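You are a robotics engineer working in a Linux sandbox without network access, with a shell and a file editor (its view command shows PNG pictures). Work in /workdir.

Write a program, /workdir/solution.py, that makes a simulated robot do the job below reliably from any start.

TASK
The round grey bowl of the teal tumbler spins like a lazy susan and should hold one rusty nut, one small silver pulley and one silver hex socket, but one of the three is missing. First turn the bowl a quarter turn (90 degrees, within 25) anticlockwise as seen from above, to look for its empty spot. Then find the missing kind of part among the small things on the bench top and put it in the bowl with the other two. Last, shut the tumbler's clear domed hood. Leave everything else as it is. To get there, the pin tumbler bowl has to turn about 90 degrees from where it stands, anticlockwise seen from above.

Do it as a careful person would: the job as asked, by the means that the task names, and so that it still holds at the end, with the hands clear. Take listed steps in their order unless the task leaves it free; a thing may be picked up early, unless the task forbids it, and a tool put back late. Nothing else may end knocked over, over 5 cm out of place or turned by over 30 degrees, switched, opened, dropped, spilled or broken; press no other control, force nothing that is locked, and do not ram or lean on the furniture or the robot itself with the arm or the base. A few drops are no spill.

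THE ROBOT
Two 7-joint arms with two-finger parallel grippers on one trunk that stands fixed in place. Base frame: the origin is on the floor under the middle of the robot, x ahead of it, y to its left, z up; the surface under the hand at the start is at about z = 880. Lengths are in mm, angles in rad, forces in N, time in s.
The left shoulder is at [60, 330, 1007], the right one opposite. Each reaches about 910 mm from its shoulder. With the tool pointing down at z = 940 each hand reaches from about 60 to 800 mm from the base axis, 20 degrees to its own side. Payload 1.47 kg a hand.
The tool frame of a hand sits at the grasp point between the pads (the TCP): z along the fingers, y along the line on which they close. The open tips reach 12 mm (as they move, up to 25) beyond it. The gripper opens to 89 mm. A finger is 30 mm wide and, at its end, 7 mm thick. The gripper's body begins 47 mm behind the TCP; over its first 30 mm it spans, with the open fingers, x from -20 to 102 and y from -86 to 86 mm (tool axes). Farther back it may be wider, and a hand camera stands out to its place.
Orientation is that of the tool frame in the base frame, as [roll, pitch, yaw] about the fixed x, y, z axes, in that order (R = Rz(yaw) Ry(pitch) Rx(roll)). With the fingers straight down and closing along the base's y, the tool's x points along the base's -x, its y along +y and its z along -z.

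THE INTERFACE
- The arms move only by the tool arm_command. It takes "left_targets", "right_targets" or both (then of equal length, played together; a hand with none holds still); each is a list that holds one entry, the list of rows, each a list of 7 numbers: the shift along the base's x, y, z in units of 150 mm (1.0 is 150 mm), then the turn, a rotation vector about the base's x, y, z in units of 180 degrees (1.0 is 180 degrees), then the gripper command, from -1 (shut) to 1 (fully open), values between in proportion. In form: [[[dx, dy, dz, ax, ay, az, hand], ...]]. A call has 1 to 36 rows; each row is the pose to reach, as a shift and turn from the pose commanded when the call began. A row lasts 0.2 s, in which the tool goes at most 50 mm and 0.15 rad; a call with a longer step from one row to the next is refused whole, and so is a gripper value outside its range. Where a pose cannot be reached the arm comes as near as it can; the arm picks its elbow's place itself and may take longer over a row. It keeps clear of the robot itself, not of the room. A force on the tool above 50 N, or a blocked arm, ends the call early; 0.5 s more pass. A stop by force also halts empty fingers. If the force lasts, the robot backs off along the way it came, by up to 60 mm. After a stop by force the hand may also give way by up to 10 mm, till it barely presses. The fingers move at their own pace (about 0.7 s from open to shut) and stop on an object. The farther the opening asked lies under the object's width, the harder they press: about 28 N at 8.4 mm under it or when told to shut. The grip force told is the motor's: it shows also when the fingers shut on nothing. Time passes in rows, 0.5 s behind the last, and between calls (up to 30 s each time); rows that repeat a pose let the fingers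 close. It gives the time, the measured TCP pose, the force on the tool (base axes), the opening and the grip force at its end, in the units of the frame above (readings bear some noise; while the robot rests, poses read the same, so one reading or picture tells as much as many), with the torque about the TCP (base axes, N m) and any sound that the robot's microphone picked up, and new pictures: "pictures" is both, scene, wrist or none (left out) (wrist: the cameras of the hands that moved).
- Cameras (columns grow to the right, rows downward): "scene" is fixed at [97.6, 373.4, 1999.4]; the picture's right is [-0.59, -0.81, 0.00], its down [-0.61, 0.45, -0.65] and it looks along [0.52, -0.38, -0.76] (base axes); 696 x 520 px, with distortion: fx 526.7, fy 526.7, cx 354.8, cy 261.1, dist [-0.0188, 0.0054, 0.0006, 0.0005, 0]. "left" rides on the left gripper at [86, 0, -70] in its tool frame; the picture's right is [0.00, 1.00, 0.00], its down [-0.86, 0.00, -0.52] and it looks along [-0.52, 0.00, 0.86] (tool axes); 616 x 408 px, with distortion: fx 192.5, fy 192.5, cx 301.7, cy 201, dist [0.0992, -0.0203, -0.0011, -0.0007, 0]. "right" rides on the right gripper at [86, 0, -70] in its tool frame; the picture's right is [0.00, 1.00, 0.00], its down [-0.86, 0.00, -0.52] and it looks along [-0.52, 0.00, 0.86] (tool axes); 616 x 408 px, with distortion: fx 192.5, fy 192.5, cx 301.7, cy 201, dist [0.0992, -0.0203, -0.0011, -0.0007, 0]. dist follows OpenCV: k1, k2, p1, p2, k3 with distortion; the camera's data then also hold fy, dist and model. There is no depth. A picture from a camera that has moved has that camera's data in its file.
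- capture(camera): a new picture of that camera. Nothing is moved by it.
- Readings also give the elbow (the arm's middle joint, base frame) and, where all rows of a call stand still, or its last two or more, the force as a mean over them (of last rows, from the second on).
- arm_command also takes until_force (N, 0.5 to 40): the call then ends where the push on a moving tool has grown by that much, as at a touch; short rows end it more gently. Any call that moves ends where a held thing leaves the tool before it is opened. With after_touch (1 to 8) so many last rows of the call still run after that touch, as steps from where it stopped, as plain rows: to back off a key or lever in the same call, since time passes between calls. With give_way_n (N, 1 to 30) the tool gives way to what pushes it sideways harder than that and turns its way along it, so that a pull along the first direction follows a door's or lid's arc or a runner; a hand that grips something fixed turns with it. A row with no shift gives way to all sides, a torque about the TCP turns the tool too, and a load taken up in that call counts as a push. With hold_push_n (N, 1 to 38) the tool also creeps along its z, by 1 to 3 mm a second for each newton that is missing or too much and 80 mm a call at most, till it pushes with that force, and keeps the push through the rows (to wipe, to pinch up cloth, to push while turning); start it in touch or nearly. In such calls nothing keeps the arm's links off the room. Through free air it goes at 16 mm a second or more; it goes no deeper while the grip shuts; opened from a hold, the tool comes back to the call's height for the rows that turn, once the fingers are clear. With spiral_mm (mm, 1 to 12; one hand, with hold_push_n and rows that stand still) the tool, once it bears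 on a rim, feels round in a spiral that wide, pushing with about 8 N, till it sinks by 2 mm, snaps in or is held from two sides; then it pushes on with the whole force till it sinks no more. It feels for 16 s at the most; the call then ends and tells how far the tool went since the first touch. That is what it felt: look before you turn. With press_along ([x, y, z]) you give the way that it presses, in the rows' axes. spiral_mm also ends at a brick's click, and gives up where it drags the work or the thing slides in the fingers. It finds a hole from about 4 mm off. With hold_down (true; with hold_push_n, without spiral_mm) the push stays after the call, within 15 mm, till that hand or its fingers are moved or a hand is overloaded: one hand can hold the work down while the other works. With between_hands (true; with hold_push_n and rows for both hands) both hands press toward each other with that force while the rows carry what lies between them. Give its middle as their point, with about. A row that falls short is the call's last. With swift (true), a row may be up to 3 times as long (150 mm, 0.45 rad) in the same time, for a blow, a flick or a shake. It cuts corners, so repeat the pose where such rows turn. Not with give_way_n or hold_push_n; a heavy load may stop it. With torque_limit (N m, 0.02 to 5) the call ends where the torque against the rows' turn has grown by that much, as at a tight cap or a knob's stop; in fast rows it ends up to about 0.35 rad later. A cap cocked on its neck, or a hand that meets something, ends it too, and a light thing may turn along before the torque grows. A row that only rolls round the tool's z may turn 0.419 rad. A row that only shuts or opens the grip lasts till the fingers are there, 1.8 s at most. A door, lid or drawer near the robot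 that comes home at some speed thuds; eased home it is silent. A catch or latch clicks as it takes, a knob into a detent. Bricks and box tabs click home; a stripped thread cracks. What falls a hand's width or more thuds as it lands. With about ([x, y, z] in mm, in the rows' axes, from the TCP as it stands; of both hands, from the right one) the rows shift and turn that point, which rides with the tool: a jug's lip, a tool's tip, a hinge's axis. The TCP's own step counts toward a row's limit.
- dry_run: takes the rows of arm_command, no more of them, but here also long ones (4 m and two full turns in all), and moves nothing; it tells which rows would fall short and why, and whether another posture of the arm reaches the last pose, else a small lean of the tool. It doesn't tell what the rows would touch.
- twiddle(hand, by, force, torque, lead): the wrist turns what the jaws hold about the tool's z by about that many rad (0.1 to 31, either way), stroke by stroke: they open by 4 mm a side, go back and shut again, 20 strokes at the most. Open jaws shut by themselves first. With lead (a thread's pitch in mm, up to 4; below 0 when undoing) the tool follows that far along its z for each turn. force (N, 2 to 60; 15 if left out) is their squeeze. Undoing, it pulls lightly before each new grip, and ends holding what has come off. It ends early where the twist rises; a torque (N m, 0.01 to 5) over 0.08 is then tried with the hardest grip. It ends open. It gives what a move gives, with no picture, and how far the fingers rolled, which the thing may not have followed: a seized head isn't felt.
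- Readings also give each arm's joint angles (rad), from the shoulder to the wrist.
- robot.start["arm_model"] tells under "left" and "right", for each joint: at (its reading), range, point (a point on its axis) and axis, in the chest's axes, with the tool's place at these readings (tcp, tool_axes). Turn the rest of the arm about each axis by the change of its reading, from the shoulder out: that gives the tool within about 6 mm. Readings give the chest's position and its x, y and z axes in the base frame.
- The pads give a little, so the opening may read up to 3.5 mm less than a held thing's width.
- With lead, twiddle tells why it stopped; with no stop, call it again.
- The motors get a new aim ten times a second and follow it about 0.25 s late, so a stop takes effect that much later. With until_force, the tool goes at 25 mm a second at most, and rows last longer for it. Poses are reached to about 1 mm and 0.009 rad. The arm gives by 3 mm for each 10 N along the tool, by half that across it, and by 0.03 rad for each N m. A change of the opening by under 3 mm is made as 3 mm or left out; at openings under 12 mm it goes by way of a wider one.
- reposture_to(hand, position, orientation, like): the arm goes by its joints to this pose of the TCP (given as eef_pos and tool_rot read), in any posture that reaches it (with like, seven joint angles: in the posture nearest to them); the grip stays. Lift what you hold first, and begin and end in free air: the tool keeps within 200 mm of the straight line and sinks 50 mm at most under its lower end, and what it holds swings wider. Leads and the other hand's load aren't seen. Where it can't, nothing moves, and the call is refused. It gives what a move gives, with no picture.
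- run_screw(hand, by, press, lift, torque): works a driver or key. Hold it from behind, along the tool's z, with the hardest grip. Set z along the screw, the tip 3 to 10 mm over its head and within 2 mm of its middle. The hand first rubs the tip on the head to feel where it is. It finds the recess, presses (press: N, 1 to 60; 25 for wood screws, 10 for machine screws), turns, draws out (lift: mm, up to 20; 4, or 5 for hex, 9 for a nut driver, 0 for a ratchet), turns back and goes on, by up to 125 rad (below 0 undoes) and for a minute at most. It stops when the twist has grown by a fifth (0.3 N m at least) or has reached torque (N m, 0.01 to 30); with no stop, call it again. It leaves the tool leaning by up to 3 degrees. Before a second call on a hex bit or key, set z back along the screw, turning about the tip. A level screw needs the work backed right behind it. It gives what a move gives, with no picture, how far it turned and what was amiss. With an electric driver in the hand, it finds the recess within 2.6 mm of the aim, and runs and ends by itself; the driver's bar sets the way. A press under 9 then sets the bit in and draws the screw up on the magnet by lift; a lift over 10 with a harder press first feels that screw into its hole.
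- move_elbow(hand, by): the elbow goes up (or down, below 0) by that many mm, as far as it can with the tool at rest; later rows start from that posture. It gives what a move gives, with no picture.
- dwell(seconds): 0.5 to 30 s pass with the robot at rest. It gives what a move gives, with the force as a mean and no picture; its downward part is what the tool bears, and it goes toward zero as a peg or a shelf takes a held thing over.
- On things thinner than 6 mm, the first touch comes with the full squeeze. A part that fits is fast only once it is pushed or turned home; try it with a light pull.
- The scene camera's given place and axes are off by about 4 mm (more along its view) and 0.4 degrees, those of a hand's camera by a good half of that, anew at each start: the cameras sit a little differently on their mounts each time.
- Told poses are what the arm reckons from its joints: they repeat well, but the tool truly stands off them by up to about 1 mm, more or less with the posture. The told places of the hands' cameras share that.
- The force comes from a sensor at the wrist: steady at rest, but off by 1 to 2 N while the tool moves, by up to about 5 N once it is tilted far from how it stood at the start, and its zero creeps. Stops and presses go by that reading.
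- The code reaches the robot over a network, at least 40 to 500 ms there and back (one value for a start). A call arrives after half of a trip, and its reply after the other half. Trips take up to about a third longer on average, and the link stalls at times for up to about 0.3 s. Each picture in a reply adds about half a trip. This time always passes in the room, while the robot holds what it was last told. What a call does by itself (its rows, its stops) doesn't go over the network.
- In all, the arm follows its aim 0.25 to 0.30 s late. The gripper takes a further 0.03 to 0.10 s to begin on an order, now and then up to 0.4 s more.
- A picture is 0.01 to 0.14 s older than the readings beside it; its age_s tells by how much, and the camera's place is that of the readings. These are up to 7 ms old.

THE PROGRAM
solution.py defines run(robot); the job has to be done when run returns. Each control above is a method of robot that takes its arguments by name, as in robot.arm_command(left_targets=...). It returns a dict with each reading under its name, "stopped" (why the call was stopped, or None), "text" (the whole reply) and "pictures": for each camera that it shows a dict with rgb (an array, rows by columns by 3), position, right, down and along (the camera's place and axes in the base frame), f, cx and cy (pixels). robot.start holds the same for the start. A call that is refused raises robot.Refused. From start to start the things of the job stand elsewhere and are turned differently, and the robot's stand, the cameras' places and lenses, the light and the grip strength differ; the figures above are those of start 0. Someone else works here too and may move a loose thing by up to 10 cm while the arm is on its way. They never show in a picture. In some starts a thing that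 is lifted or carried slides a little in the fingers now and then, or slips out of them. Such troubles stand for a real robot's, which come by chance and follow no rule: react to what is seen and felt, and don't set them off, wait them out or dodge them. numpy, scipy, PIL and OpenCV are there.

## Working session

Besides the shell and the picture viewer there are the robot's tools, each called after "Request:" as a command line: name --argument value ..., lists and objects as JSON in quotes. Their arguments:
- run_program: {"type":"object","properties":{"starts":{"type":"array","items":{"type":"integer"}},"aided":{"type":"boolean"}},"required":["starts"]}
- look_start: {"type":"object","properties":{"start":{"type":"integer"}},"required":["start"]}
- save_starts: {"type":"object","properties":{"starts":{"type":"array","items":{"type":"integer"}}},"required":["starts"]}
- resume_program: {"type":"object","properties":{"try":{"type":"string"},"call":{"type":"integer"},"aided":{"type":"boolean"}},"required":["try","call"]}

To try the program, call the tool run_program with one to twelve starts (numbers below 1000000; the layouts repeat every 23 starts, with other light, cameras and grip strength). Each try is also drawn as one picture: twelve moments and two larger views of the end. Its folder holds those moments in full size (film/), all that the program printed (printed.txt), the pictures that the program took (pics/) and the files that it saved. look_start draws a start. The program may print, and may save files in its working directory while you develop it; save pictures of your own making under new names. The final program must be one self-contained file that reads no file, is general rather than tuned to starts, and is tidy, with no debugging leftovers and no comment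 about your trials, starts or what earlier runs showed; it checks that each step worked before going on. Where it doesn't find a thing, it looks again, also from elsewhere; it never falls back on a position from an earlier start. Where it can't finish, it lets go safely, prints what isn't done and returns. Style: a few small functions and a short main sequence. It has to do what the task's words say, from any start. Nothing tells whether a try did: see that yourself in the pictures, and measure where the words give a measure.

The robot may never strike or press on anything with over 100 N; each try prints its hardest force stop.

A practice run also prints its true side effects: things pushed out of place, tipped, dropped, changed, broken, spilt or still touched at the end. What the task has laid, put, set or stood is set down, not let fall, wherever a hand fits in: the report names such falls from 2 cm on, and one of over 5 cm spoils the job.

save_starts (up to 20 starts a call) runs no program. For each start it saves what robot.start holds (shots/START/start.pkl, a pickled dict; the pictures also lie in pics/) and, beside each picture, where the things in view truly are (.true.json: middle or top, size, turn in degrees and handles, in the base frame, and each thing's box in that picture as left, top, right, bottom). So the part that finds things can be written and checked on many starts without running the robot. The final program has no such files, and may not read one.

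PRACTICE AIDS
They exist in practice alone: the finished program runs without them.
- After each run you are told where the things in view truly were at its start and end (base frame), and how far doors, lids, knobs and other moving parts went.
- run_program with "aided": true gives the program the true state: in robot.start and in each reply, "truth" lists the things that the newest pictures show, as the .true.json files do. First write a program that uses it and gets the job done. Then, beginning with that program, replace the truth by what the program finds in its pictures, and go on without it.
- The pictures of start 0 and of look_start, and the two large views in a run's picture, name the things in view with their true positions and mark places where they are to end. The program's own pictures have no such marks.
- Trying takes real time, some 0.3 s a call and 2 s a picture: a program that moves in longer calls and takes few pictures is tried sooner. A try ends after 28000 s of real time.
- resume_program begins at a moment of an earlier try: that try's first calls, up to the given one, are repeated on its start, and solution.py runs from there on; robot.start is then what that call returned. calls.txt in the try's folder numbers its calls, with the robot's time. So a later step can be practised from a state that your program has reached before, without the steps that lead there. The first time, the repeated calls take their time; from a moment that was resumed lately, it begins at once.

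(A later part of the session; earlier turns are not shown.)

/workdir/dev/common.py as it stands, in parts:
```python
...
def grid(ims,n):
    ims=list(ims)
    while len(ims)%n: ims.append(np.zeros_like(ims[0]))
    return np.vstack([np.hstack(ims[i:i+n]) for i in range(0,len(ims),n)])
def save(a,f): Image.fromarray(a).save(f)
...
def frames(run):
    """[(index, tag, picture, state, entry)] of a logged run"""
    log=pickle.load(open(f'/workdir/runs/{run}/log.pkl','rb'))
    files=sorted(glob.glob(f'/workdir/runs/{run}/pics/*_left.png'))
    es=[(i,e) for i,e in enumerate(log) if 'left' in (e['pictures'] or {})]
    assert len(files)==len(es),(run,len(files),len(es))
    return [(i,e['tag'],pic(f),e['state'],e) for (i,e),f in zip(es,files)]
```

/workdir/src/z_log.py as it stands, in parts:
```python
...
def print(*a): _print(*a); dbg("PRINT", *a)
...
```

```bash
cd /workdir && ls && cat src/a_core.py
```

```text
__pycache__
dev
pics
runs
shots
solution.py
src
start0
"""Turn the tumbler's bowl a quarter turn, add the part that it lacks and shut its hood.

The left hand does the work, guided by its own camera. Lengths are in mm, angles in degrees.
"""
from collections import namedtuple
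from itertools import product

import cv2
import numpy as np
from scipy import ndimage
from scipy.spatial.transform import Rotation

BENCH = 880.0
UP = np.array([0.0, 0.0, 1.0])

# The tumbler's build, in its own frame: z along the bowl's axis, x towards its back.
BASE = np.array([[-104, -110, BENCH], [116, 110, BENCH + 90]])
BACK = np.array([[103, -110, BENCH], [116, 110, BENCH + 221]])
DIAL = np.array([[-131, -78, BENCH], [-104, -46, BENCH + 60]])
FLOOR_RADIUS, FLOOR = 67.0, BENCH + 96
RIM_RADIUS, RIM = 82.5, BENCH + 160
HINGE = np.array([106, 0, BENCH + 221])
TAB = np.array([-222, 0, -118])  # the shut hood's handle, from the hinge
TAB_WIDTH = 70
HOOD_OPEN = 110
HOME = np.array([-200, 0, BENCH + 220])  # free air in front of it, where the hand may turn

Kind = namedtuple("Kind", "name radius bore height")
NUT = Kind("rusty nut", 14.0, 6.5, 16.0)
PULLEY = Kind("silver pulley", 9.0, 2.5, 16.0)
SOCKET = Kind("hex socket", 12.5, 8.5, 34.0)
KINDS = (NUT, PULLEY, SOCKET)
Part = namedtuple("Part", "kind foot lying score")  # lying: its axis' heading, None if it stands

UPRIGHT = 10  # the most that the hand can lean inside the bowl


class Failure(Exception):
    """A step did not work."""


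def turn(axis, degrees):
    return Rotation.from_euler(axis, degrees, degrees=True)


def unit(vectors):
    return vectors / np.linalg.norm(vectors, axis=-1, keepdims=True)


def tool_axes(heading, tilt):
    """Fingers leaning by tilt from straight down towards heading, the camera on the far side."""
    heading, tilt = np.broadcast_arrays(heading, tilt)
    return turn("ZYZ", np.stack([heading, 180 - tilt, np.full(tilt.shape, 180)], axis=-1))


class Frame:
    """The tumbler's frame."""

    def __init__(self, x, y, yaw=0.0):
        self.origin, self.yaw = np.array([x, y, 0.0]), yaw
        self.axes = turn("z", yaw).as_matrix()

    def at(self, points):
        return self.origin + np.asarray(points) @ self.axes.T

    def local(self, points):
        return (points - self.origin) @ self.axes

    def pose(self, point, heading, tilt):
        return self.at(point), tool_axes(self.yaw + heading, tilt)


class Hand:
    """One arm, commanded by absolute poses: pairs of a position and a rotation."""

    def __init__(self, robot, side):
        self.robot, self.side, self.reply = robot, side, robot.start
        self.shoulder = np.add(robot.start["chest position"], robot.start["arm_model"][side]["point"][0])
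        self.opening = 89.0
        self.camera_shift = np.zeros(3)
        self.pos, self.rot = self.measured()

    def read(self, name):
        return np.array(self.reply[f"{self.side}_{name}"], float)

    def measured(self):
        return self.read("eef_pos"), Rotation.from_euler("xyz", self.read("tool_rot"))

    def targets(self, poses):
        rows = [[*(pos - self.pos) / 150, *(rot * self.rot.inv()).as_rotvec() / np.pi, self.opening / 44.5 - 1]
                for pos, rot in poses]
        return {f"{self.side}_targets": [rows]}

    def steps(self, poses, step):
        rows, (start, start_rot) = [], (self.pos, self.rot)
        for pos, rot in poses:
            swing = (rot * start_rot.inv()).as_rotvec()
            count = 1 + int(max(np.linalg.norm(pos - start) / step, np.linalg.norm(swing) / 0.13))
            rows += [(start + (pos - start) * t, Rotation.from_rotvec(swing * t) * start_rot)
                     for t in np.arange(1, count + 1) / count]
            start, start_rot = pos, rot
        return rows

    def move(self, *poses, step=40, **guard):
        """Go through the poses; tell whether the hand got there. Only a guarded move may stop."""
        rows = self.steps(poses, step)
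        for first in range(0, len(rows), 36):
            batch = rows[first:first + 36]
            self.reply = self.robot.arm_command(**self.targets(batch), **guard)
            stop = self.reply["stopped"]
            if stop:
                self.pos, self.rot = self.measured()
                if guard and "force" in stop:
                    return False
                raise Failure(stop)
            self.pos, self.rot = batch[-1]
        if np.linalg.norm(self.read("eef_pos") - self.pos) > 10:
            raise Failure("the arm fell short of its aim")
        return True

    def shifted(self, shift):
        return self.pos + shift, self.rot

    def backed(self, distance):
        return self.shifted(self.rot.apply([0, 0, -distance]))

    def grip(self, opening):
        self.opening = opening
        self.move((self.pos, self.rot))
        return float(self.read("grip_width"))

    def holds(self):
        return self.read("grip_width") > self.opening + 3

    def reaches(self, *poses):
        return "fall short" not in self.robot.dry_run(**self.targets(poses))["text"]

    def look_from(self, pose):
        """Go to a pose in free air, bring the elbow back up there and take a picture."""
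        self.move(pose)
        if self.read("elbow")[2] < self.shoulder[2] + 250:
            self.reply = self.robot.move_elbow(hand=self.side, by=150)
        return self.look()

    def look(self):
        self.reply = self.robot.capture(camera=self.side)
        return View(self.reply["pictures"][self.side], self.camera_shift)
```

```bash
cd /workdir && cat src/b_truth.py src/c_plan.py
```

```text
STATE = {}
class View:
    def __init__(self, picture, shift=0):
        self.picture = picture
def T(name): return STATE[name]
def find_tumbler(hand, pictures):
    B = T("pin tumbler bowl")["centre"]
    rng = np.random.default_rng(int(B[0] + B[1]) + int(pictures["left"]["rgb"][100, 100, 0]))
    rough = Frame(B[0] + rng.uniform(-30, 30), B[1] + rng.uniform(-30, 30))
    TAG[0] = "cal"; hand.look_from(rough.pose([-230, 0, BENCH + 300], 0, 40))
    measure_tumbler(hand, rough)
    return measure_tumbler(hand, Frame(B[0], B[1]))
def measure_tumbler(hand, tumbler):
    hand.opening = 89
    TAG[0] = "tumbler"; hand.look_from(tumbler.pose([-200, 0, BENCH + 300], 0, 60))
    B = T("pin tumbler bowl")["centre"]
    return Frame(B[0], B[1])
def look_in_bowl(hand, tumbler):
    hand.opening = 89
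    TAG[0] = "bowl"; hand.look_from(tumbler.pose([-120, 0, BENCH + 230], 0, 45))
    hand.move((tumbler.at(HOME), hand.rot))
    a = T("pin tumbler bowl")["now"]
    parts = [Part(k, tumbler.at(turn("z", a).apply([x, y, FLOOR])), None, 1) for k, x, y in ((NUT, 2, -27), (PULLEY, -30, 0))]
    s = np.array(T("sixteen millimeter hex socket")["centre"])
    if s[2] > 970: parts.append(Part(SOCKET, np.array([s[0], s[1], FLOOR]), None, 1))
    TAG[0] = "other"
    return parts
def bowl_turn(tumbler, before, parts):
    a, b = (tumbler.local(p[0].foot) for p in (before, parts))
    return np.degrees(np.angle(complex(*b[:2]) / complex(*a[:2])))
class Room:
    def __init__(self, tumbler): self.tumbler = tumbler
    def distance(self, points):
        p = self.tumbler.local(points)
        boxes = [((-114, -510, 880), (126, -250, 1180)), ((-293, -634, 880), (-185, -526, 1180)), ((-130, 262, 880), (150, 620, 1180))]
        return np.min([tumbler_distance(p)] + [box_distance(p, np.array(b)) for b in boxes], axis=0)
    def open_spot(self): return self.tumbler.at([-220, -130, BENCH])
def true_part(kind):
    s = T("sixteen millimeter hex socket")
    lying = None
    if abs(s["centre"][2] - 897) > 2: dbg("lying", s); lying = s["yaw"] + 90
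    return Part(kind, np.array([s["centre"][0], s["centre"][1], BENCH]), lying, 1)
def search_bench(hand, tumbler, kind):
    hand.opening = 0
    for x, y, z, h, t in ((-250, 185, 250, 0, 35), (-250, 60, 250, 0, 35), (-250, -60, 250, 0, 35), (-250, -180, 250, 0, 35), (-250, -305, 250, -30, 35), (-200, -180, 320, 0, 45), (-120, -180, 320, 0, 45)):
        TAG[0] = "survey"; hand.look_from(tumbler.pose([x, y, BENCH + z], h, t))
    hand.move(tumbler.pose([-220, 0, BENCH + 300], 0, 45))
    TAG[0] = "near"
    return Room(tumbler), true_part(kind)
def find_again(view, part):
    TAG[0] = "grasp"
    return true_part(part.kind)
def hood_angle(hand, tumbler):
    hand.opening = 89
    TAG[0] = "hood"; hand.look_from(tumbler.pose([-260, -150, BENCH + 220], 25, 85))
    TAG[0] = "hood2"; hand.look_from(tumbler.pose([-230, 0, BENCH + 450], 0, 80))
    TAG[0] = "tab"
    return T("pin tumbler hood")["now"]


def box_distance(points, box):
    outside = np.maximum(box[0] - points, points - box[1])
    return np.linalg.norm(np.maximum(outside, 0), axis=-1) + np.minimum(outside.max(axis=-1), 0)


def tumbler_distance(points):
    """How far points in the tumbler's frame are from it, with its hood open."""
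    x, y, z = np.moveaxis(points, -1, 0)
    wall = np.interp(z, [FLOOR, RIM], [FLOOR_RADIUS, RIM_RADIUS - 3]) + 1.5
    bowl = np.hypot(np.hypot(x, y) - wall, np.maximum(z - RIM, 0)) - 2
    x, y, z = np.moveaxis((points - HINGE) @ turn("y", HOOD_OPEN).as_matrix(), -1, 0)
    shell = np.hypot(np.minimum(x + 102, 0), y) - 108
    hood = np.linalg.norm([shell, np.maximum(abs(z + 66) - 66, 0), np.maximum(x, 0)], axis=0) - 2
    return np.min([bowl, hood] + [box_distance(points, box) for box in (BASE, BACK, DIAL)], axis=0)


def hand_balls(opening):
    """The fingers, the gripper and its camera as balls (x, y, z, radius) in the tool's frame."""
    pad, knuckle = opening / 2, 46.5 + 0.4 * opening
    rods = [((-11, pad + 4, 21), (-11, pad + 8, -16), 4), ((11, pad + 4, 21), (11, pad + 8, -16), 4),
            ((0, pad + 7, -22), (0, knuckle, -46), 7.5),
            ((-8, 38, -59), (-21, 31, -145), 12), ((14, 38, -59), (21, 31, -145), 12),
            ((-45, 10, -92), (-45, 10, -110), 14), ((89, 0, -79), (88, 0, -80), 21),
            ((0, 40, -160), (0, 52, -160), 10), ((0, 0, -180), (0, 0, -250), 40)]
    balls = [(x, side * y, z, radius) for start, end, radius in rods for side in (1, -1)
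             for x, y, z in np.linspace(start, end, 2 + int(np.linalg.norm(np.subtract(start, end)) / radius))]
    return np.unique(balls, axis=0)


def clearance(hand, room, pos, rot, opening):
    """The room's least distance from the hand and wrist, for rows of poses; far below 0 out of reach."""
    balls, axes = hand_balls(opening), rot.as_matrix().reshape(-1, 3, 3)
    centres = pos[:, None] + balls[:, :3] @ axes.transpose(0, 2, 1)
    along = axes[:, :, 2]
    flange = pos - 247 * along
    across = unit(np.cross(hand.shoulder - flange, along))
    wrist = flange + 76 * np.cross(along, across)
    housing = np.stack([wrist - 50 * across, wrist, wrist + 50 * across], axis=1)
    free = np.minimum((room.distance(centres) - balls[:, 3]).min(axis=1), room.distance(housing).min(axis=1) - 45)
    return np.where(np.linalg.norm(wrist - hand.shoulder, axis=1) < 635, free, -1000)


def route(hand, room, start, goal, rot):
    """Poses from start to goal that bend away from whatever is near."""
    bends = np.array(list(product(np.linspace(-1, 1, 5), repeat=3)))
    path = [start]
    while np.linalg.norm(goal - path[-1]) > 20:
        ahead = unit(goal - path[-1])
        ways = ahead + 1.01 * bends
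        ways = unit(ways[ways @ ahead > 0.35 * np.linalg.norm(ways, axis=1)])
        free = clearance(hand, room, path[-1] + 12 * ways, rot, hand.opening)
        path.append(path[-1] + 12 * ways[np.argmax(np.minimum(free, 30) + 5 * ways @ ahead)])
    return [(pos, rot) for pos in path + [goal]]


def span(part, heading):
    """The part's width between jaws of that heading."""
    if part.lying is None:
        return np.full(np.shape(heading), 2 * part.kind.radius)
    skew = np.radians(heading - part.lying)
    return 2 * part.kind.radius * abs(np.cos(skew)) + part.kind.height * abs(np.sin(skew))


def grip_point(part, foot, heading, tilt):
    """Where the TCP is while the pads hold the part, when that rests on foot."""
    under_tips = part.kind.height / 4 if part.lying is None else 3
    height = under_tips + 10 * np.cos(np.radians(tilt)) + 15 * np.sin(np.radians(tilt))
    return foot + np.multiply.outer(height, UP) - tool_axes(heading, tilt).apply([0, 0, 15])


Grasp = namedtuple("Grasp", "pos heading tilt opening margin")


def plan_grasp(hand, room, part, foot, tilts, widths=None):
    """The hand's pose and opening round the part on foot that leave the most room for error."""
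    heading, tilt = np.array(list(product(range(-90, 91, 2), tilts)), float).T
    pos, rot = grip_point(part, foot, heading, tilt), tool_axes(heading, tilt)
    width = span(part, heading) if widths is None else np.full(len(pos), widths)
    plans = []
    for opening in np.arange(6, 31, 6) + width.min():
        free = clearance(hand, room, pos, rot, opening)
        margin = np.minimum(free, (opening - width) / 2 + 1)
        merit = (np.minimum(margin, 11) + 0.05 * np.minimum(free, 40) + 4 * (tilt <= UPRIGHT) * (margin > 5)
                 - 0.2 * width - 0.005 * abs(heading + 20) - 0.01 * tilt)
        i = np.argmax(merit)
        plans.append((merit[i], Grasp(pos[i], heading[i], tilt[i], opening, margin[i])))
    grasp = max(plans, key=lambda plan: plan[0])[1]
    if grasp.margin < -2:
        raise Failure(f"there is no room for the hand round the {part.kind.name}")
    return grasp
```

```bash
cd /workdir && cat src/d_steps.py src/z_log.py dev/common.py dev/build.sh
```

```text
def rim_pose(tumbler, angle, back=0):
    """Jaws astride the bowl's leaning wall at that angle, or drawn back from there."""
    spin = turn("z", angle)
    rot = turn("z", tumbler.yaw) * spin * turn("y", 10) * tool_axes(90, 0)
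    return tumbler.at(spin.apply([RIM_RADIUS - 2, 0, RIM - 4])) + rot.apply([0, 0, -back]), rot


def stroke_rim(hand, tumbler, by):
    """Pinch the near side of the rim and carry it round the bowl's axis."""
    angles = 172 + np.linspace(-by / 2, by / 2, 16)
    above = rim_pose(tumbler, angles[0], back=70)
    hand.opening = 30
    hand.move((tumbler.at(HOME), above[1]), above)
    if hand.move(rim_pose(tumbler, angles[0]), step=5, until_force=5) and hand.grip(0) > 1:
        hand.move(*[rim_pose(tumbler, angle) for angle in angles[1:]], until_force=20)
    hand.grip(30)
    hand.move(hand.backed(70), (tumbler.at(HOME), hand.rot))


def turn_bowl(hand, tumbler, before):
    """Turn the bowl till its parts stand a quarter turn on from where they were; return them."""
    for _ in range(5):
        parts = look_in_bowl(hand, tumbler)
        left = 90 - bowl_turn(tumbler, before, parts)
        if abs(left) < 8:
            return parts
        stroke_rim(hand, tumbler, left / np.ceil(abs(left) / 50))
    raise Failure("the bowl does not follow the hand")


def go_home(hand, room):
    hand.move(*route(hand, room, hand.pos, room.tumbler.at(HOME), hand.rot))


def pick(hand, room, part):
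    """Take the part off the bench, after a second look from close by; return the grasp."""
    grasp = plan_grasp(hand, room, part, part.foot, range(UPRIGHT, 61, 5))
    rot = tool_axes(grasp.heading, grasp.tilt)
    hand.opening = grasp.opening
    way_out = route(hand, room, grasp.pos + 50 * UP, room.tumbler.at(HOME), rot)
    near = 2 + int(grasp.tilt / 10)
    dbg("grasp", np.round(grasp.pos), grasp[1:], "route", len(way_out), min(clearance(hand, room, p[None], r, hand.opening)[0] for p, r in way_out))
    hand.move(*way_out[:near - 1:-1])
    shift = find_again(hand.look(), part).foot - part.foot
    dbg("shift", shift)
    if np.linalg.norm(shift) > 6:
        raise Failure(f"the {part.kind.name} has moved")
    way_in = [(pos + shift, rot) for pos, _ in way_out[near::-1]] + [(grasp.pos + shift, rot)]
    if not hand.move(*way_in, step=5, until_force=5):
        raise Failure(f"the hand met something on its way to the {part.kind.name}")
    hand.look()
    hand.grip(0)
    dbg("width", hand.read("grip_width"), hand.read("grasp_force"), hand.read("wrist_force"))
    if not hand.holds():
        raise Failure(f"the fingers missed the {part.kind.name}")
    hand.move(hand.shifted(50 * UP), step=10)
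    return grasp


def lower(hand, pos, opening):
    """Sink towards pos till what is held touches down, let go of it and rise again."""
    top = hand.pos, hand.rot
    if hand.move((pos + 15 * UP, hand.rot), step=5, until_force=4):
        hand.move((pos - 15 * UP, hand.rot), step=2, until_force=3)
    dbg("touched down at", hand.pos - pos, hand.read("wrist_force"), hand.read("grip_width"))
    if hand.pos[2] > pos[2] + 25:
        hand.move(top, step=10)
        raise Failure("something is in the way of the part")
    hand.grip(opening)
    hand.move(top, step=10)


def put_on_bench(hand, room, part, grasp):
    pos = grip_point(part, room.open_spot(), grasp.heading, grasp.tilt)
    hand.move(*route(hand, room, hand.pos, pos + 50 * UP, hand.rot))
    lower(hand, pos, grasp.opening + 6)


def put_in_bowl(hand, room, part, contents):
    width = float(hand.read("grip_width"))
    place = plan_grasp(hand, room, part, empty_spot(room.tumbler, contents), [UPRIGHT], width)
    dbg("place", np.round(room.tumbler.local(place.pos)), place[1:])
    home, rot = room.tumbler.at(HOME), tool_axes(place.heading, place.tilt)
    go_home(hand, room)
    hand.move(*route(hand, room, place.pos + (RIM - FLOOR + 30) * UP, home, rot)[::-1])
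    lower(hand, place.pos, min(place.opening, width + 12))


def empty_spot(tumbler, contents):
    """The place on the bowl's floor that is farthest from its wall and from the parts in it."""
    spots = tumbler.at([(x, y, FLOOR) for x, y in product(range(-24, 25, 3), repeat=2)])
    room = [np.linalg.norm(spots - part.foot, axis=1) - part.kind.radius for part in contents]
    room.append(FLOOR_RADIUS - 10 - np.linalg.norm(spots - tumbler.at([0, 0, FLOOR]), axis=1))
    return spots[np.argmax(np.min(room, axis=0))]


def add_missing_part(hand, tumbler, contents):
    """Bring the kind that the bowl lacks; one that needs a leaning hand goes by way of the open bench."""
    kind, = set(KINDS) - {part.kind for part in contents}
    for _ in range(7):
        room, part = search_bench(hand, tumbler, kind)
        try:
            grasp = pick(hand, room, part)
            if grasp.tilt <= UPRIGHT:
                put_in_bowl(hand, room, part, contents)
            else:
                put_on_bench(hand, room, part, grasp)
        except Failure as trouble:
            print("Trying again:", trouble)
            hand.move(hand.shifted(50 * UP), step=10)
        go_home(hand, room)
        if len(look_in_bowl(hand, tumbler)) == len(KINDS):
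            return
    raise Failure(f"the {kind.name} could not be brought to the bowl")


def tab_pose(tumbler, angle, taken_at):
    """Jaws round the ends of the hood's handle, having turned with it since the angle taken_at."""
    tilt = np.interp(taken_at, [37, 73, 110], [38, 55, 80]) + taken_at - angle
    pos, rot = tumbler.pose(HINGE + turn("y", angle).apply(TAB - [3, 0, 0]), 0, tilt)
    return pos - rot.apply([0, 0, 8]), rot


def stroke_hood(hand, tumbler, start):
    """Take the hood by its handle and swing it a part of its way; the last part eases it home."""
    end = start - start / np.ceil(start / 40)
    pos, rot = tab_pose(tumbler, start, start)
    hand.opening = 89
    before = pos + rot.apply([0, 0, -60]), rot
    hand.move(before)
    hand.look()
    if hand.move((pos, rot), step=5, until_force=5) and hand.grip(TAB_WIDTH - 4) > TAB_WIDTH - 3.5:
        dbg("tab", hand.read("grip_width"), hand.read("grasp_force"), hand.read("wrist_force"), hand.read("joint angles"))
        hand.move(*[tab_pose(tumbler, angle, start) for angle in np.linspace(start, max(end, 6), 16)])
        dbg("swung", hand.read("grip_width"), hand.read("grasp_force"), hand.read("wrist_force"), hand.read("joint angles"))
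        if end < 1:
            hand.move(*[tab_pose(tumbler, angle, start) for angle in np.linspace(6, -4, 24)], until_force=8)
            dbg("home", hand.pos - tab_pose(tumbler, 0, start)[0], hand.read("wrist_force"))
    else:
        dbg("no tab", hand.read("grip_width"), hand.read("grasp_force"), hand.read("wrist_force"))
    hand.grip(89)
    hand.move(hand.backed(80))


def shut_hood(hand, tumbler):
    for _ in range(7):
        angle = hood_angle(hand, tumbler)
        dbg("hood", angle)
        if angle < 2:
            return
        stroke_hood(hand, tumbler, angle)
    raise Failure("the hood does not shut")


def run(robot):
    hand, idle = Hand(robot, "left"), Hand(robot, "right")
    idle.move(idle.shifted([-100, -250, 60]))
    hand.opening = 0
    hand.move((hand.pos, turn("z", 90) * hand.rot), (hand.pos, tool_axes(0, 0)))
    tumbler = find_tumbler(hand, robot.start["pictures"])
    before = look_in_bowl(hand, tumbler)
    contents = turn_bowl(hand, tumbler, before)
    tumbler = measure_tumbler(hand, tumbler)
    add_missing_part(hand, tumbler, contents)
    tumbler = measure_tumbler(hand, tumbler)
    shut_hood(hand, tumbler)


# ---- dev harness
import pickle, traceback
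TAG = ["other"]
NOTES = []
def dbg(*a): NOTES.append(" ".join(str(np.round(x, 1)) if isinstance(x, (float, np.ndarray)) else str(tuple(round(float(v), 1) for v in x)) if isinstance(x, tuple) else str(x) for x in a))
_print = print
def print(*a): _print(*a); dbg("PRINT", *a)
if "STATE" not in globals(): STATE = {}
class Spy:
    def __init__(self, robot):
        self.robot, self.start, self.Refused, self.log = robot, robot.start, robot.Refused, []
        self.note("start", {}, robot.start)
    def note(self, name, kw, r):
        for t in r.get("truth", []) or []: STATE[t["name"]] = t
        e = {k: v for k, v in r.items() if k not in ("text", "pictures")}
        e.update(call=name, tag=TAG[0], opts={k: v for k, v in kw.items() if "targets" not in k}, state=dict(STATE), pictures=r.get("pictures"))
        heard = [l for l in r["text"].split("\n") if "heard" in l]
        if heard: dbg("   [", len(self.log), heard, "]")
        if r.get("stopped"): dbg("   [", len(self.log), "stopped:", r["stopped"][:60], r.get("left_wrist_force"), "]")
        self.log.append(e)
    def __getattr__(self, name):
        def call(**kw):
            r = getattr(self.robot, name)(**kw); self.note(name, kw, r); return r
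        return call
real_run = run
def run(robot):
    np.set_printoptions(precision=1, suppress=True, linewidth=200)
    spy = Spy(robot)
    try: real_run(spy)
    except Exception: print("CRASH " + traceback.format_exc()[-150:]); dbg(traceback.format_exc())
    for e in spy.log:
        for p in (e["pictures"] or {}).values(): p.pop("rgb", None)
    pickle.dump(spy.log, open("log.pkl", "wb"))
    open("notes.txt", "w").write("\n".join(NOTES) + "\n")
import pickle, json, glob, numpy as np, cv2
from PIL import Image, ImageDraw
def load(s):
    return pickle.load(open(f'/workdir/shots/{s}/start.pkl','rb'))
def truth(s):
    return {t['name']:t for t in json.load(open(f'/workdir/shots/{s}/pics/000_scene.true.json'))['things']}
def Kd(p):
    K=np.array([[p['f'],0,p['cx']],[0,p.get('fy',p['f']),p['cy']],[0,0,1.]]); return K,np.array(p['dist'],float)
def Rc(p): return np.array([p['right'],p['down'],p['along']],float)
def proj(p,X):
    X=np.atleast_2d(np.array(X,float)); c=(X-np.array(p['position']))@Rc(p).T
    x,y=c[:,0]/c[:,2],c[:,1]/c[:,2]; k1,k2,p1,p2,k3=p['dist']; r2=x*x+y*y
    g=1+k1*r2+k2*r2*r2+k3*r2**3
    xd=x*g+2*p1*x*y+p2*(r2+2*x*x); yd=y*g+p1*(r2+2*y*y)+2*p2*x*y
    return np.c_[p['f']*xd+p['cx'],p.get('fy',p['f'])*yd+p['cy']]
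def ray(p,uv):
    K,D=Kd(p); n=cv2.undistortPointsIter(np.array(uv,float).reshape(-1,1,2),K,D,None,None,(3,50,1e-9)).reshape(-1,2)
    d=np.c_[n,np.ones(len(n))]@Rc(p); return d/np.linalg.norm(d,axis=1)[:,None]
def onplane(p,uv,val,ax=2):
    d=ray(p,uv); o=np.array(p['position']); t=(val-o[ax])/d[:,ax]; return o+d*t[:,None]
def crop(p,X,half,out):
    u,v=proj(p,X)[0]; s=out/(2*half)
    M=np.array([[s,0,out/2-s*u],[0,s,out/2-s*v]])
    return cv2.warpAffine(p['rgb'],M,(out,out),flags=cv2.INTER_CUBIC)
def grid(ims,n):
    ims=list(ims)
    while len(ims)%n: ims.append(np.zeros_like(ims[0]))
    return np.vstack([np.hstack(ims[i:i+n]) for i in range(0,len(ims),n)])
def save(a,f): Image.fromarray(a).save(f)
def pic(path):
    p=json.load(open(path.replace('.png','.json'))); p['rgb']=np.array(Image.open(path).convert('RGB'))
    for k in('position','right','down','along','dist'): p[k]=np.array(p[k],float)
    return p
def zoom(p,box,s):
    x0,y0,x1,y1=box
    M=np.array([[s,0,-s*x0],[0,s,-s*y0]],float)
    return cv2.warpAffine(p['rgb'],M,(int((x1-x0)*s),int((y1-y0)*s)),flags=cv2.INTER_CUBIC)
def ortho(p,x0,x1,y0,y1,z,res=1.0):
    xs=np.arange(x1,x0,-res); ys=np.arange(y1,y0,-res)
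    X,Y=np.meshgrid(xs,ys,indexing='ij'); uv=proj(p,np.c_[X.ravel(),Y.ravel(),np.full(X.size,z)]).reshape(*X.shape,2).astype(np.float32)
    return cv2.remap(p['rgb'],uv[...,0],uv[...,1],cv2.INTER_CUBIC)
def tri(pp):
    A=np.zeros((3,3));r=np.zeros(3);L=[]
    for p,uv in pp:
        d=ray(p,[uv])[0]; o=p['position']; M=np.eye(3)-np.outer(d,d);A+=M;r+=M@o;L.append((M,o))
    X=np.linalg.solve(A,r); return X,[round(float(np.linalg.norm(M@(X-o))),1) for M,o in L]
from scipy.spatial.transform import Rotation
def fk(m,q,chest=np.array([0,0,1006.9])):
    """joint points, axes, tcp, tool axes (columns)"""
    R=np.eye(3); t=np.zeros(3); P=[];A=[]
    for p,a,q0,qq in zip(m['point'],m['axis'],m['at'],q):
        p=R@np.array(p)+t; a=R@np.array(a); a/=np.linalg.norm(a); P.append(p+chest);A.append(a)
        S=Rotation.from_rotvec(a*(qq-q0)).as_matrix(); R=S@R; t=S@(t-p)+p
    return np.array(P),np.array(A),R@np.array(m['tcp'])+t+chest,R@np.array(m['tool_axes']).T
def frames(run):
    """[(index, tag, picture, state, entry)] of a logged run"""
    log=pickle.load(open(f'/workdir/runs/{run}/log.pkl','rb'))
    files=sorted(glob.glob(f'/workdir/runs/{run}/pics/*_left.png'))
    es=[(i,e) for i,e in enumerate(log) if 'left' in (e['pictures'] or {})]
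    assert len(files)==len(es),(run,len(files),len(es))
    return [(i,e['tag'],pic(f),e['state'],e) for (i,e),f in zip(es,files)]
#!/bin/bash
cd /workdir/src
case $1 in
 aided) cat a_core.py b_truth.py c_plan.py d_steps.py z_log.py;;
 log) cat a_core.py b_see.py c_plan.py d_steps.py z_log.py;;
 final) cat a_core.py b_see.py c_plan.py d_steps.py;;
esac > ../solution.py
python -m py_compile ../solution.py
```

```bash
cd /workdir && ls runs && cat > dev/m1.py <<'E'
import sys; sys.path.insert(0,'dev')
from common import *
fr=frames(sys.argv[1])
print([(i,t) for i,t,*_ in fr])
sel=[int(a) for a in sys.argv[2:]]
ims=[]
for k in sel:
    a=fr[k][2]['rgb'].copy(); cv2.putText(a,f"{k} {fr[k][1]}",(5,20),0,0.6,(255,0,0),2); ims.append(a)
if ims: save(grid(ims,3),'/tmp/m.png')
E
python dev/m1.py 009_start31 0 1 2 3 4 5 8 9 10 11 12 13
```

```text
003_start2
004_start2
005_start20
006_start20
007_start20
007_start3
008_start0
008_start20
008_start3
009_start28
009_start31
009_start32
009_start34
009_start38
009_start43
009_start45
[(0, 'other'), (4, 'cal'), (6, 'tumbler'), (8, 'tumbler'), (10, 'bowl'), (13, 'bowl'), (22, 'bowl'), (31, 'bowl'), (34, 'tumbler'), (37, 'survey'), (39, 'survey'), (41, 'survey'), (43, 'survey'), (46, 'survey'), (48, 'survey'), (51, 'survey'), (54, 'near'), (56, 'grasp'), (67, 'bowl'), (70, 'tumbler'), (73, 'hood'), (75, 'hood2'), (77, 'tab'), (85, 'hood'), (87, 'hood2'), (89, 'tab'), (97, 'hood'), (99, 'hood2'), (101, 'tab'), (110, 'hood'), (112, 'hood2')]
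```

View /tmp/m.png

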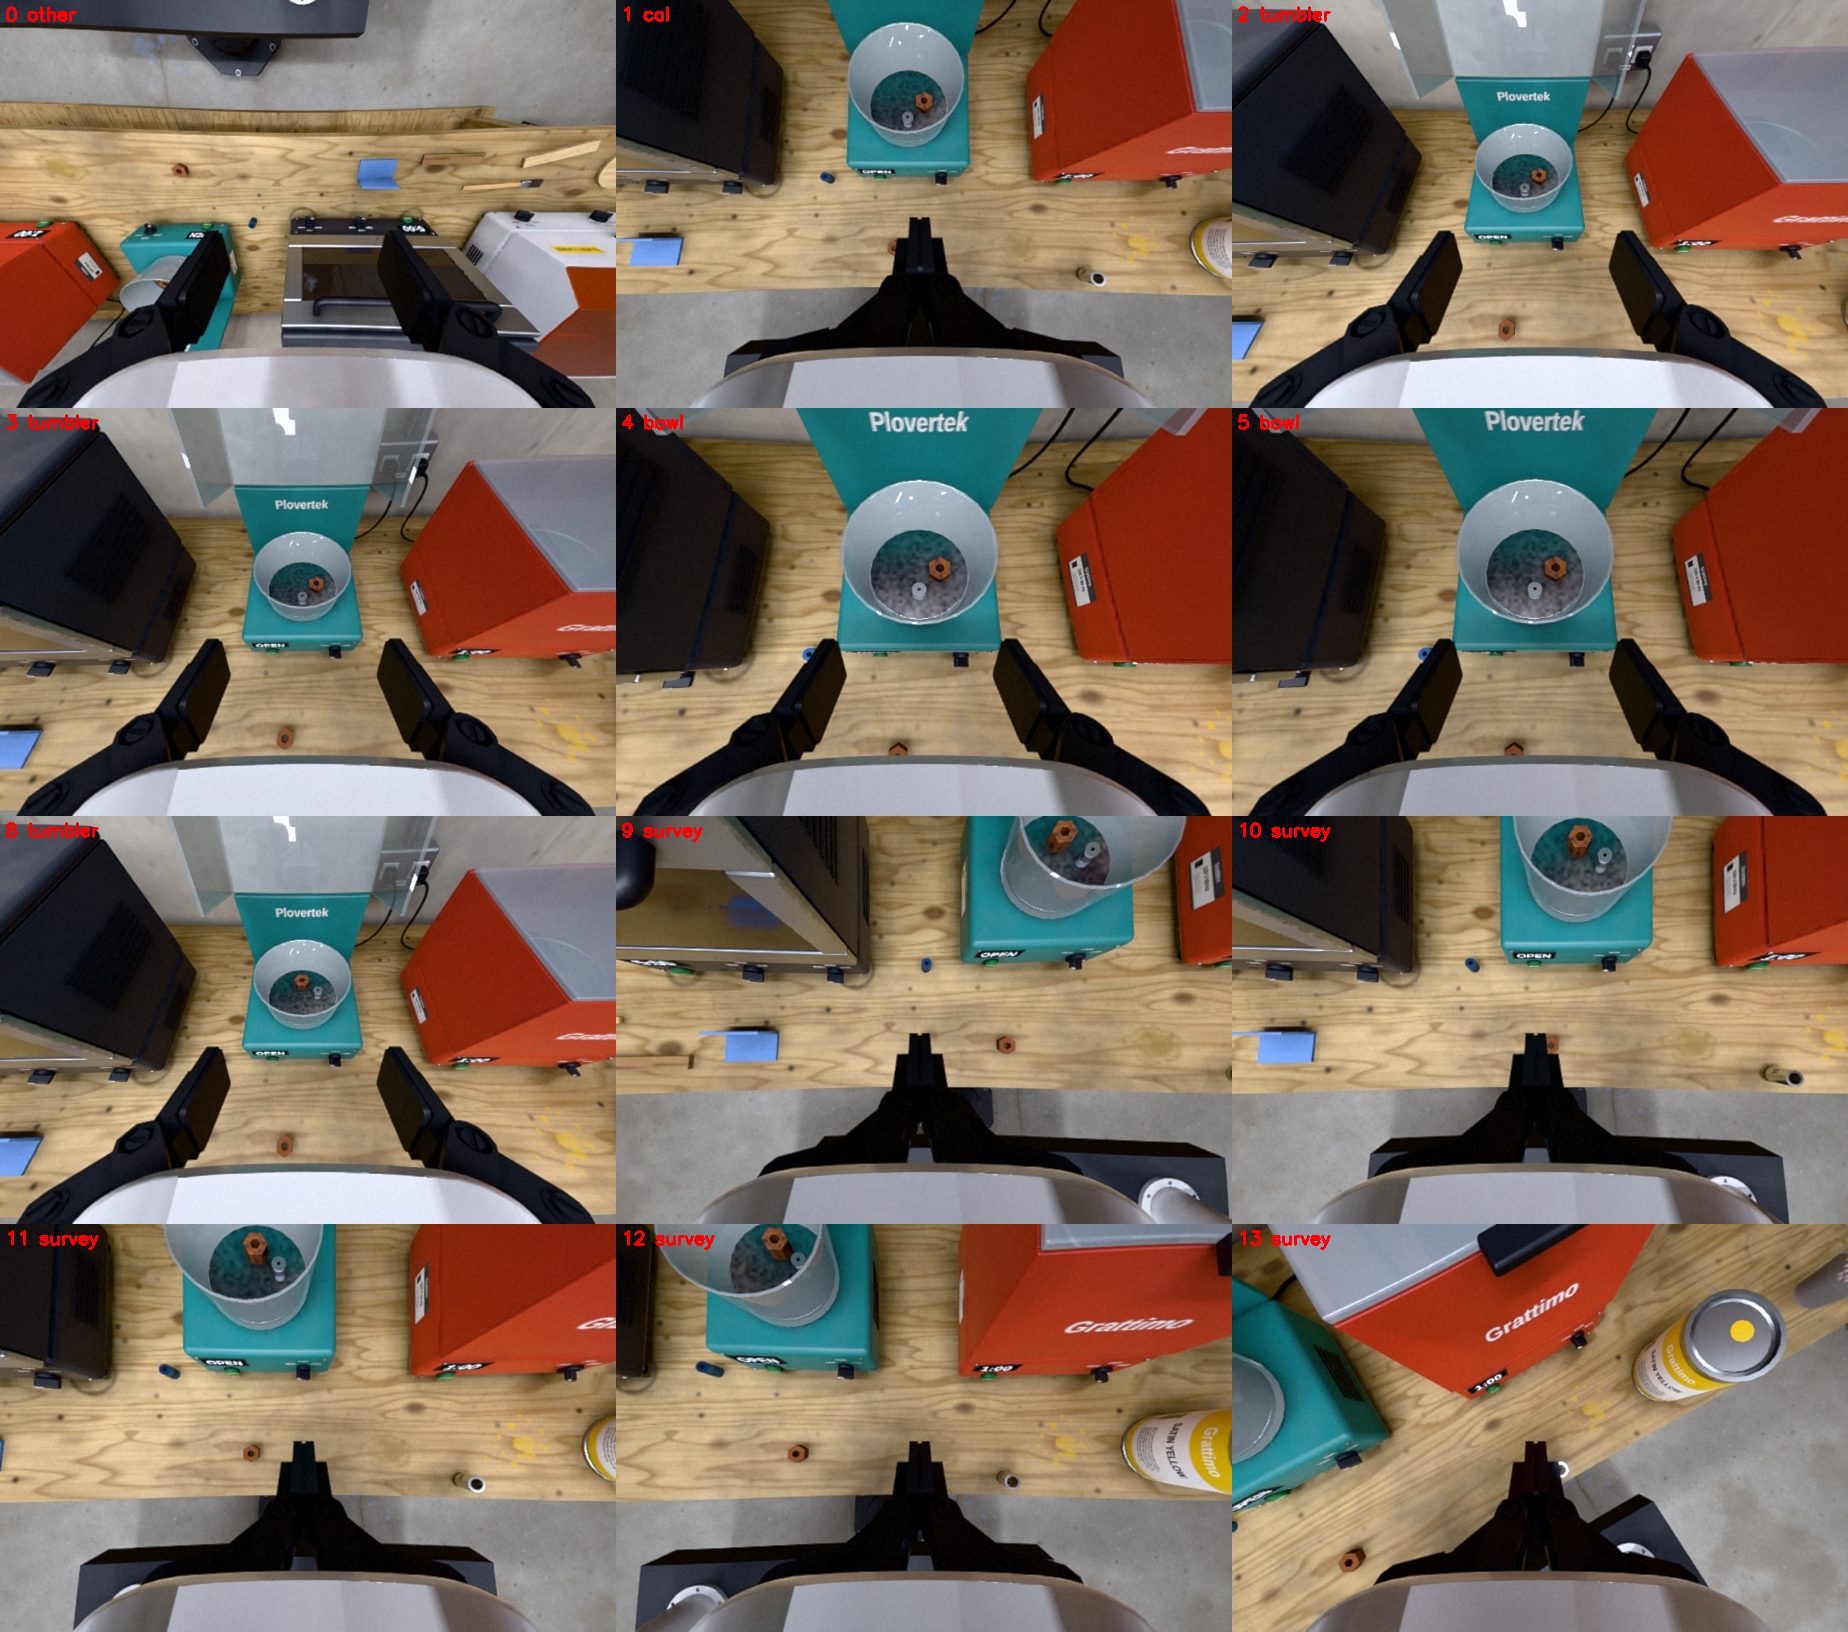

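```bash
cd /workdir && python dev/m1.py 009_start31 14 15 16 17 18 20 21 22 23 24 26 27 29 30 28
```

```text
[(0, 'other'), (4, 'cal'), (6, 'tumbler'), (8, 'tumbler'), (10, 'bowl'), (13, 'bowl'), (22, 'bowl'), (31, 'bowl'), (34, 'tumbler'), (37, 'survey'), (39, 'survey'), (41, 'survey'), (43, 'survey'), (46, 'survey'), (48, 'survey'), (51, 'survey'), (54, 'near'), (56, 'grasp'), (67, 'bowl'), (70, 'tumbler'), (73, 'hood'), (75, 'hood2'), (77, 'tab'), (85, 'hood'), (87, 'hood2'), (89, 'tab'), (97, 'hood'), (99, 'hood2'), (101, 'tab'), (110, 'hood'), (112, 'hood2')]
```

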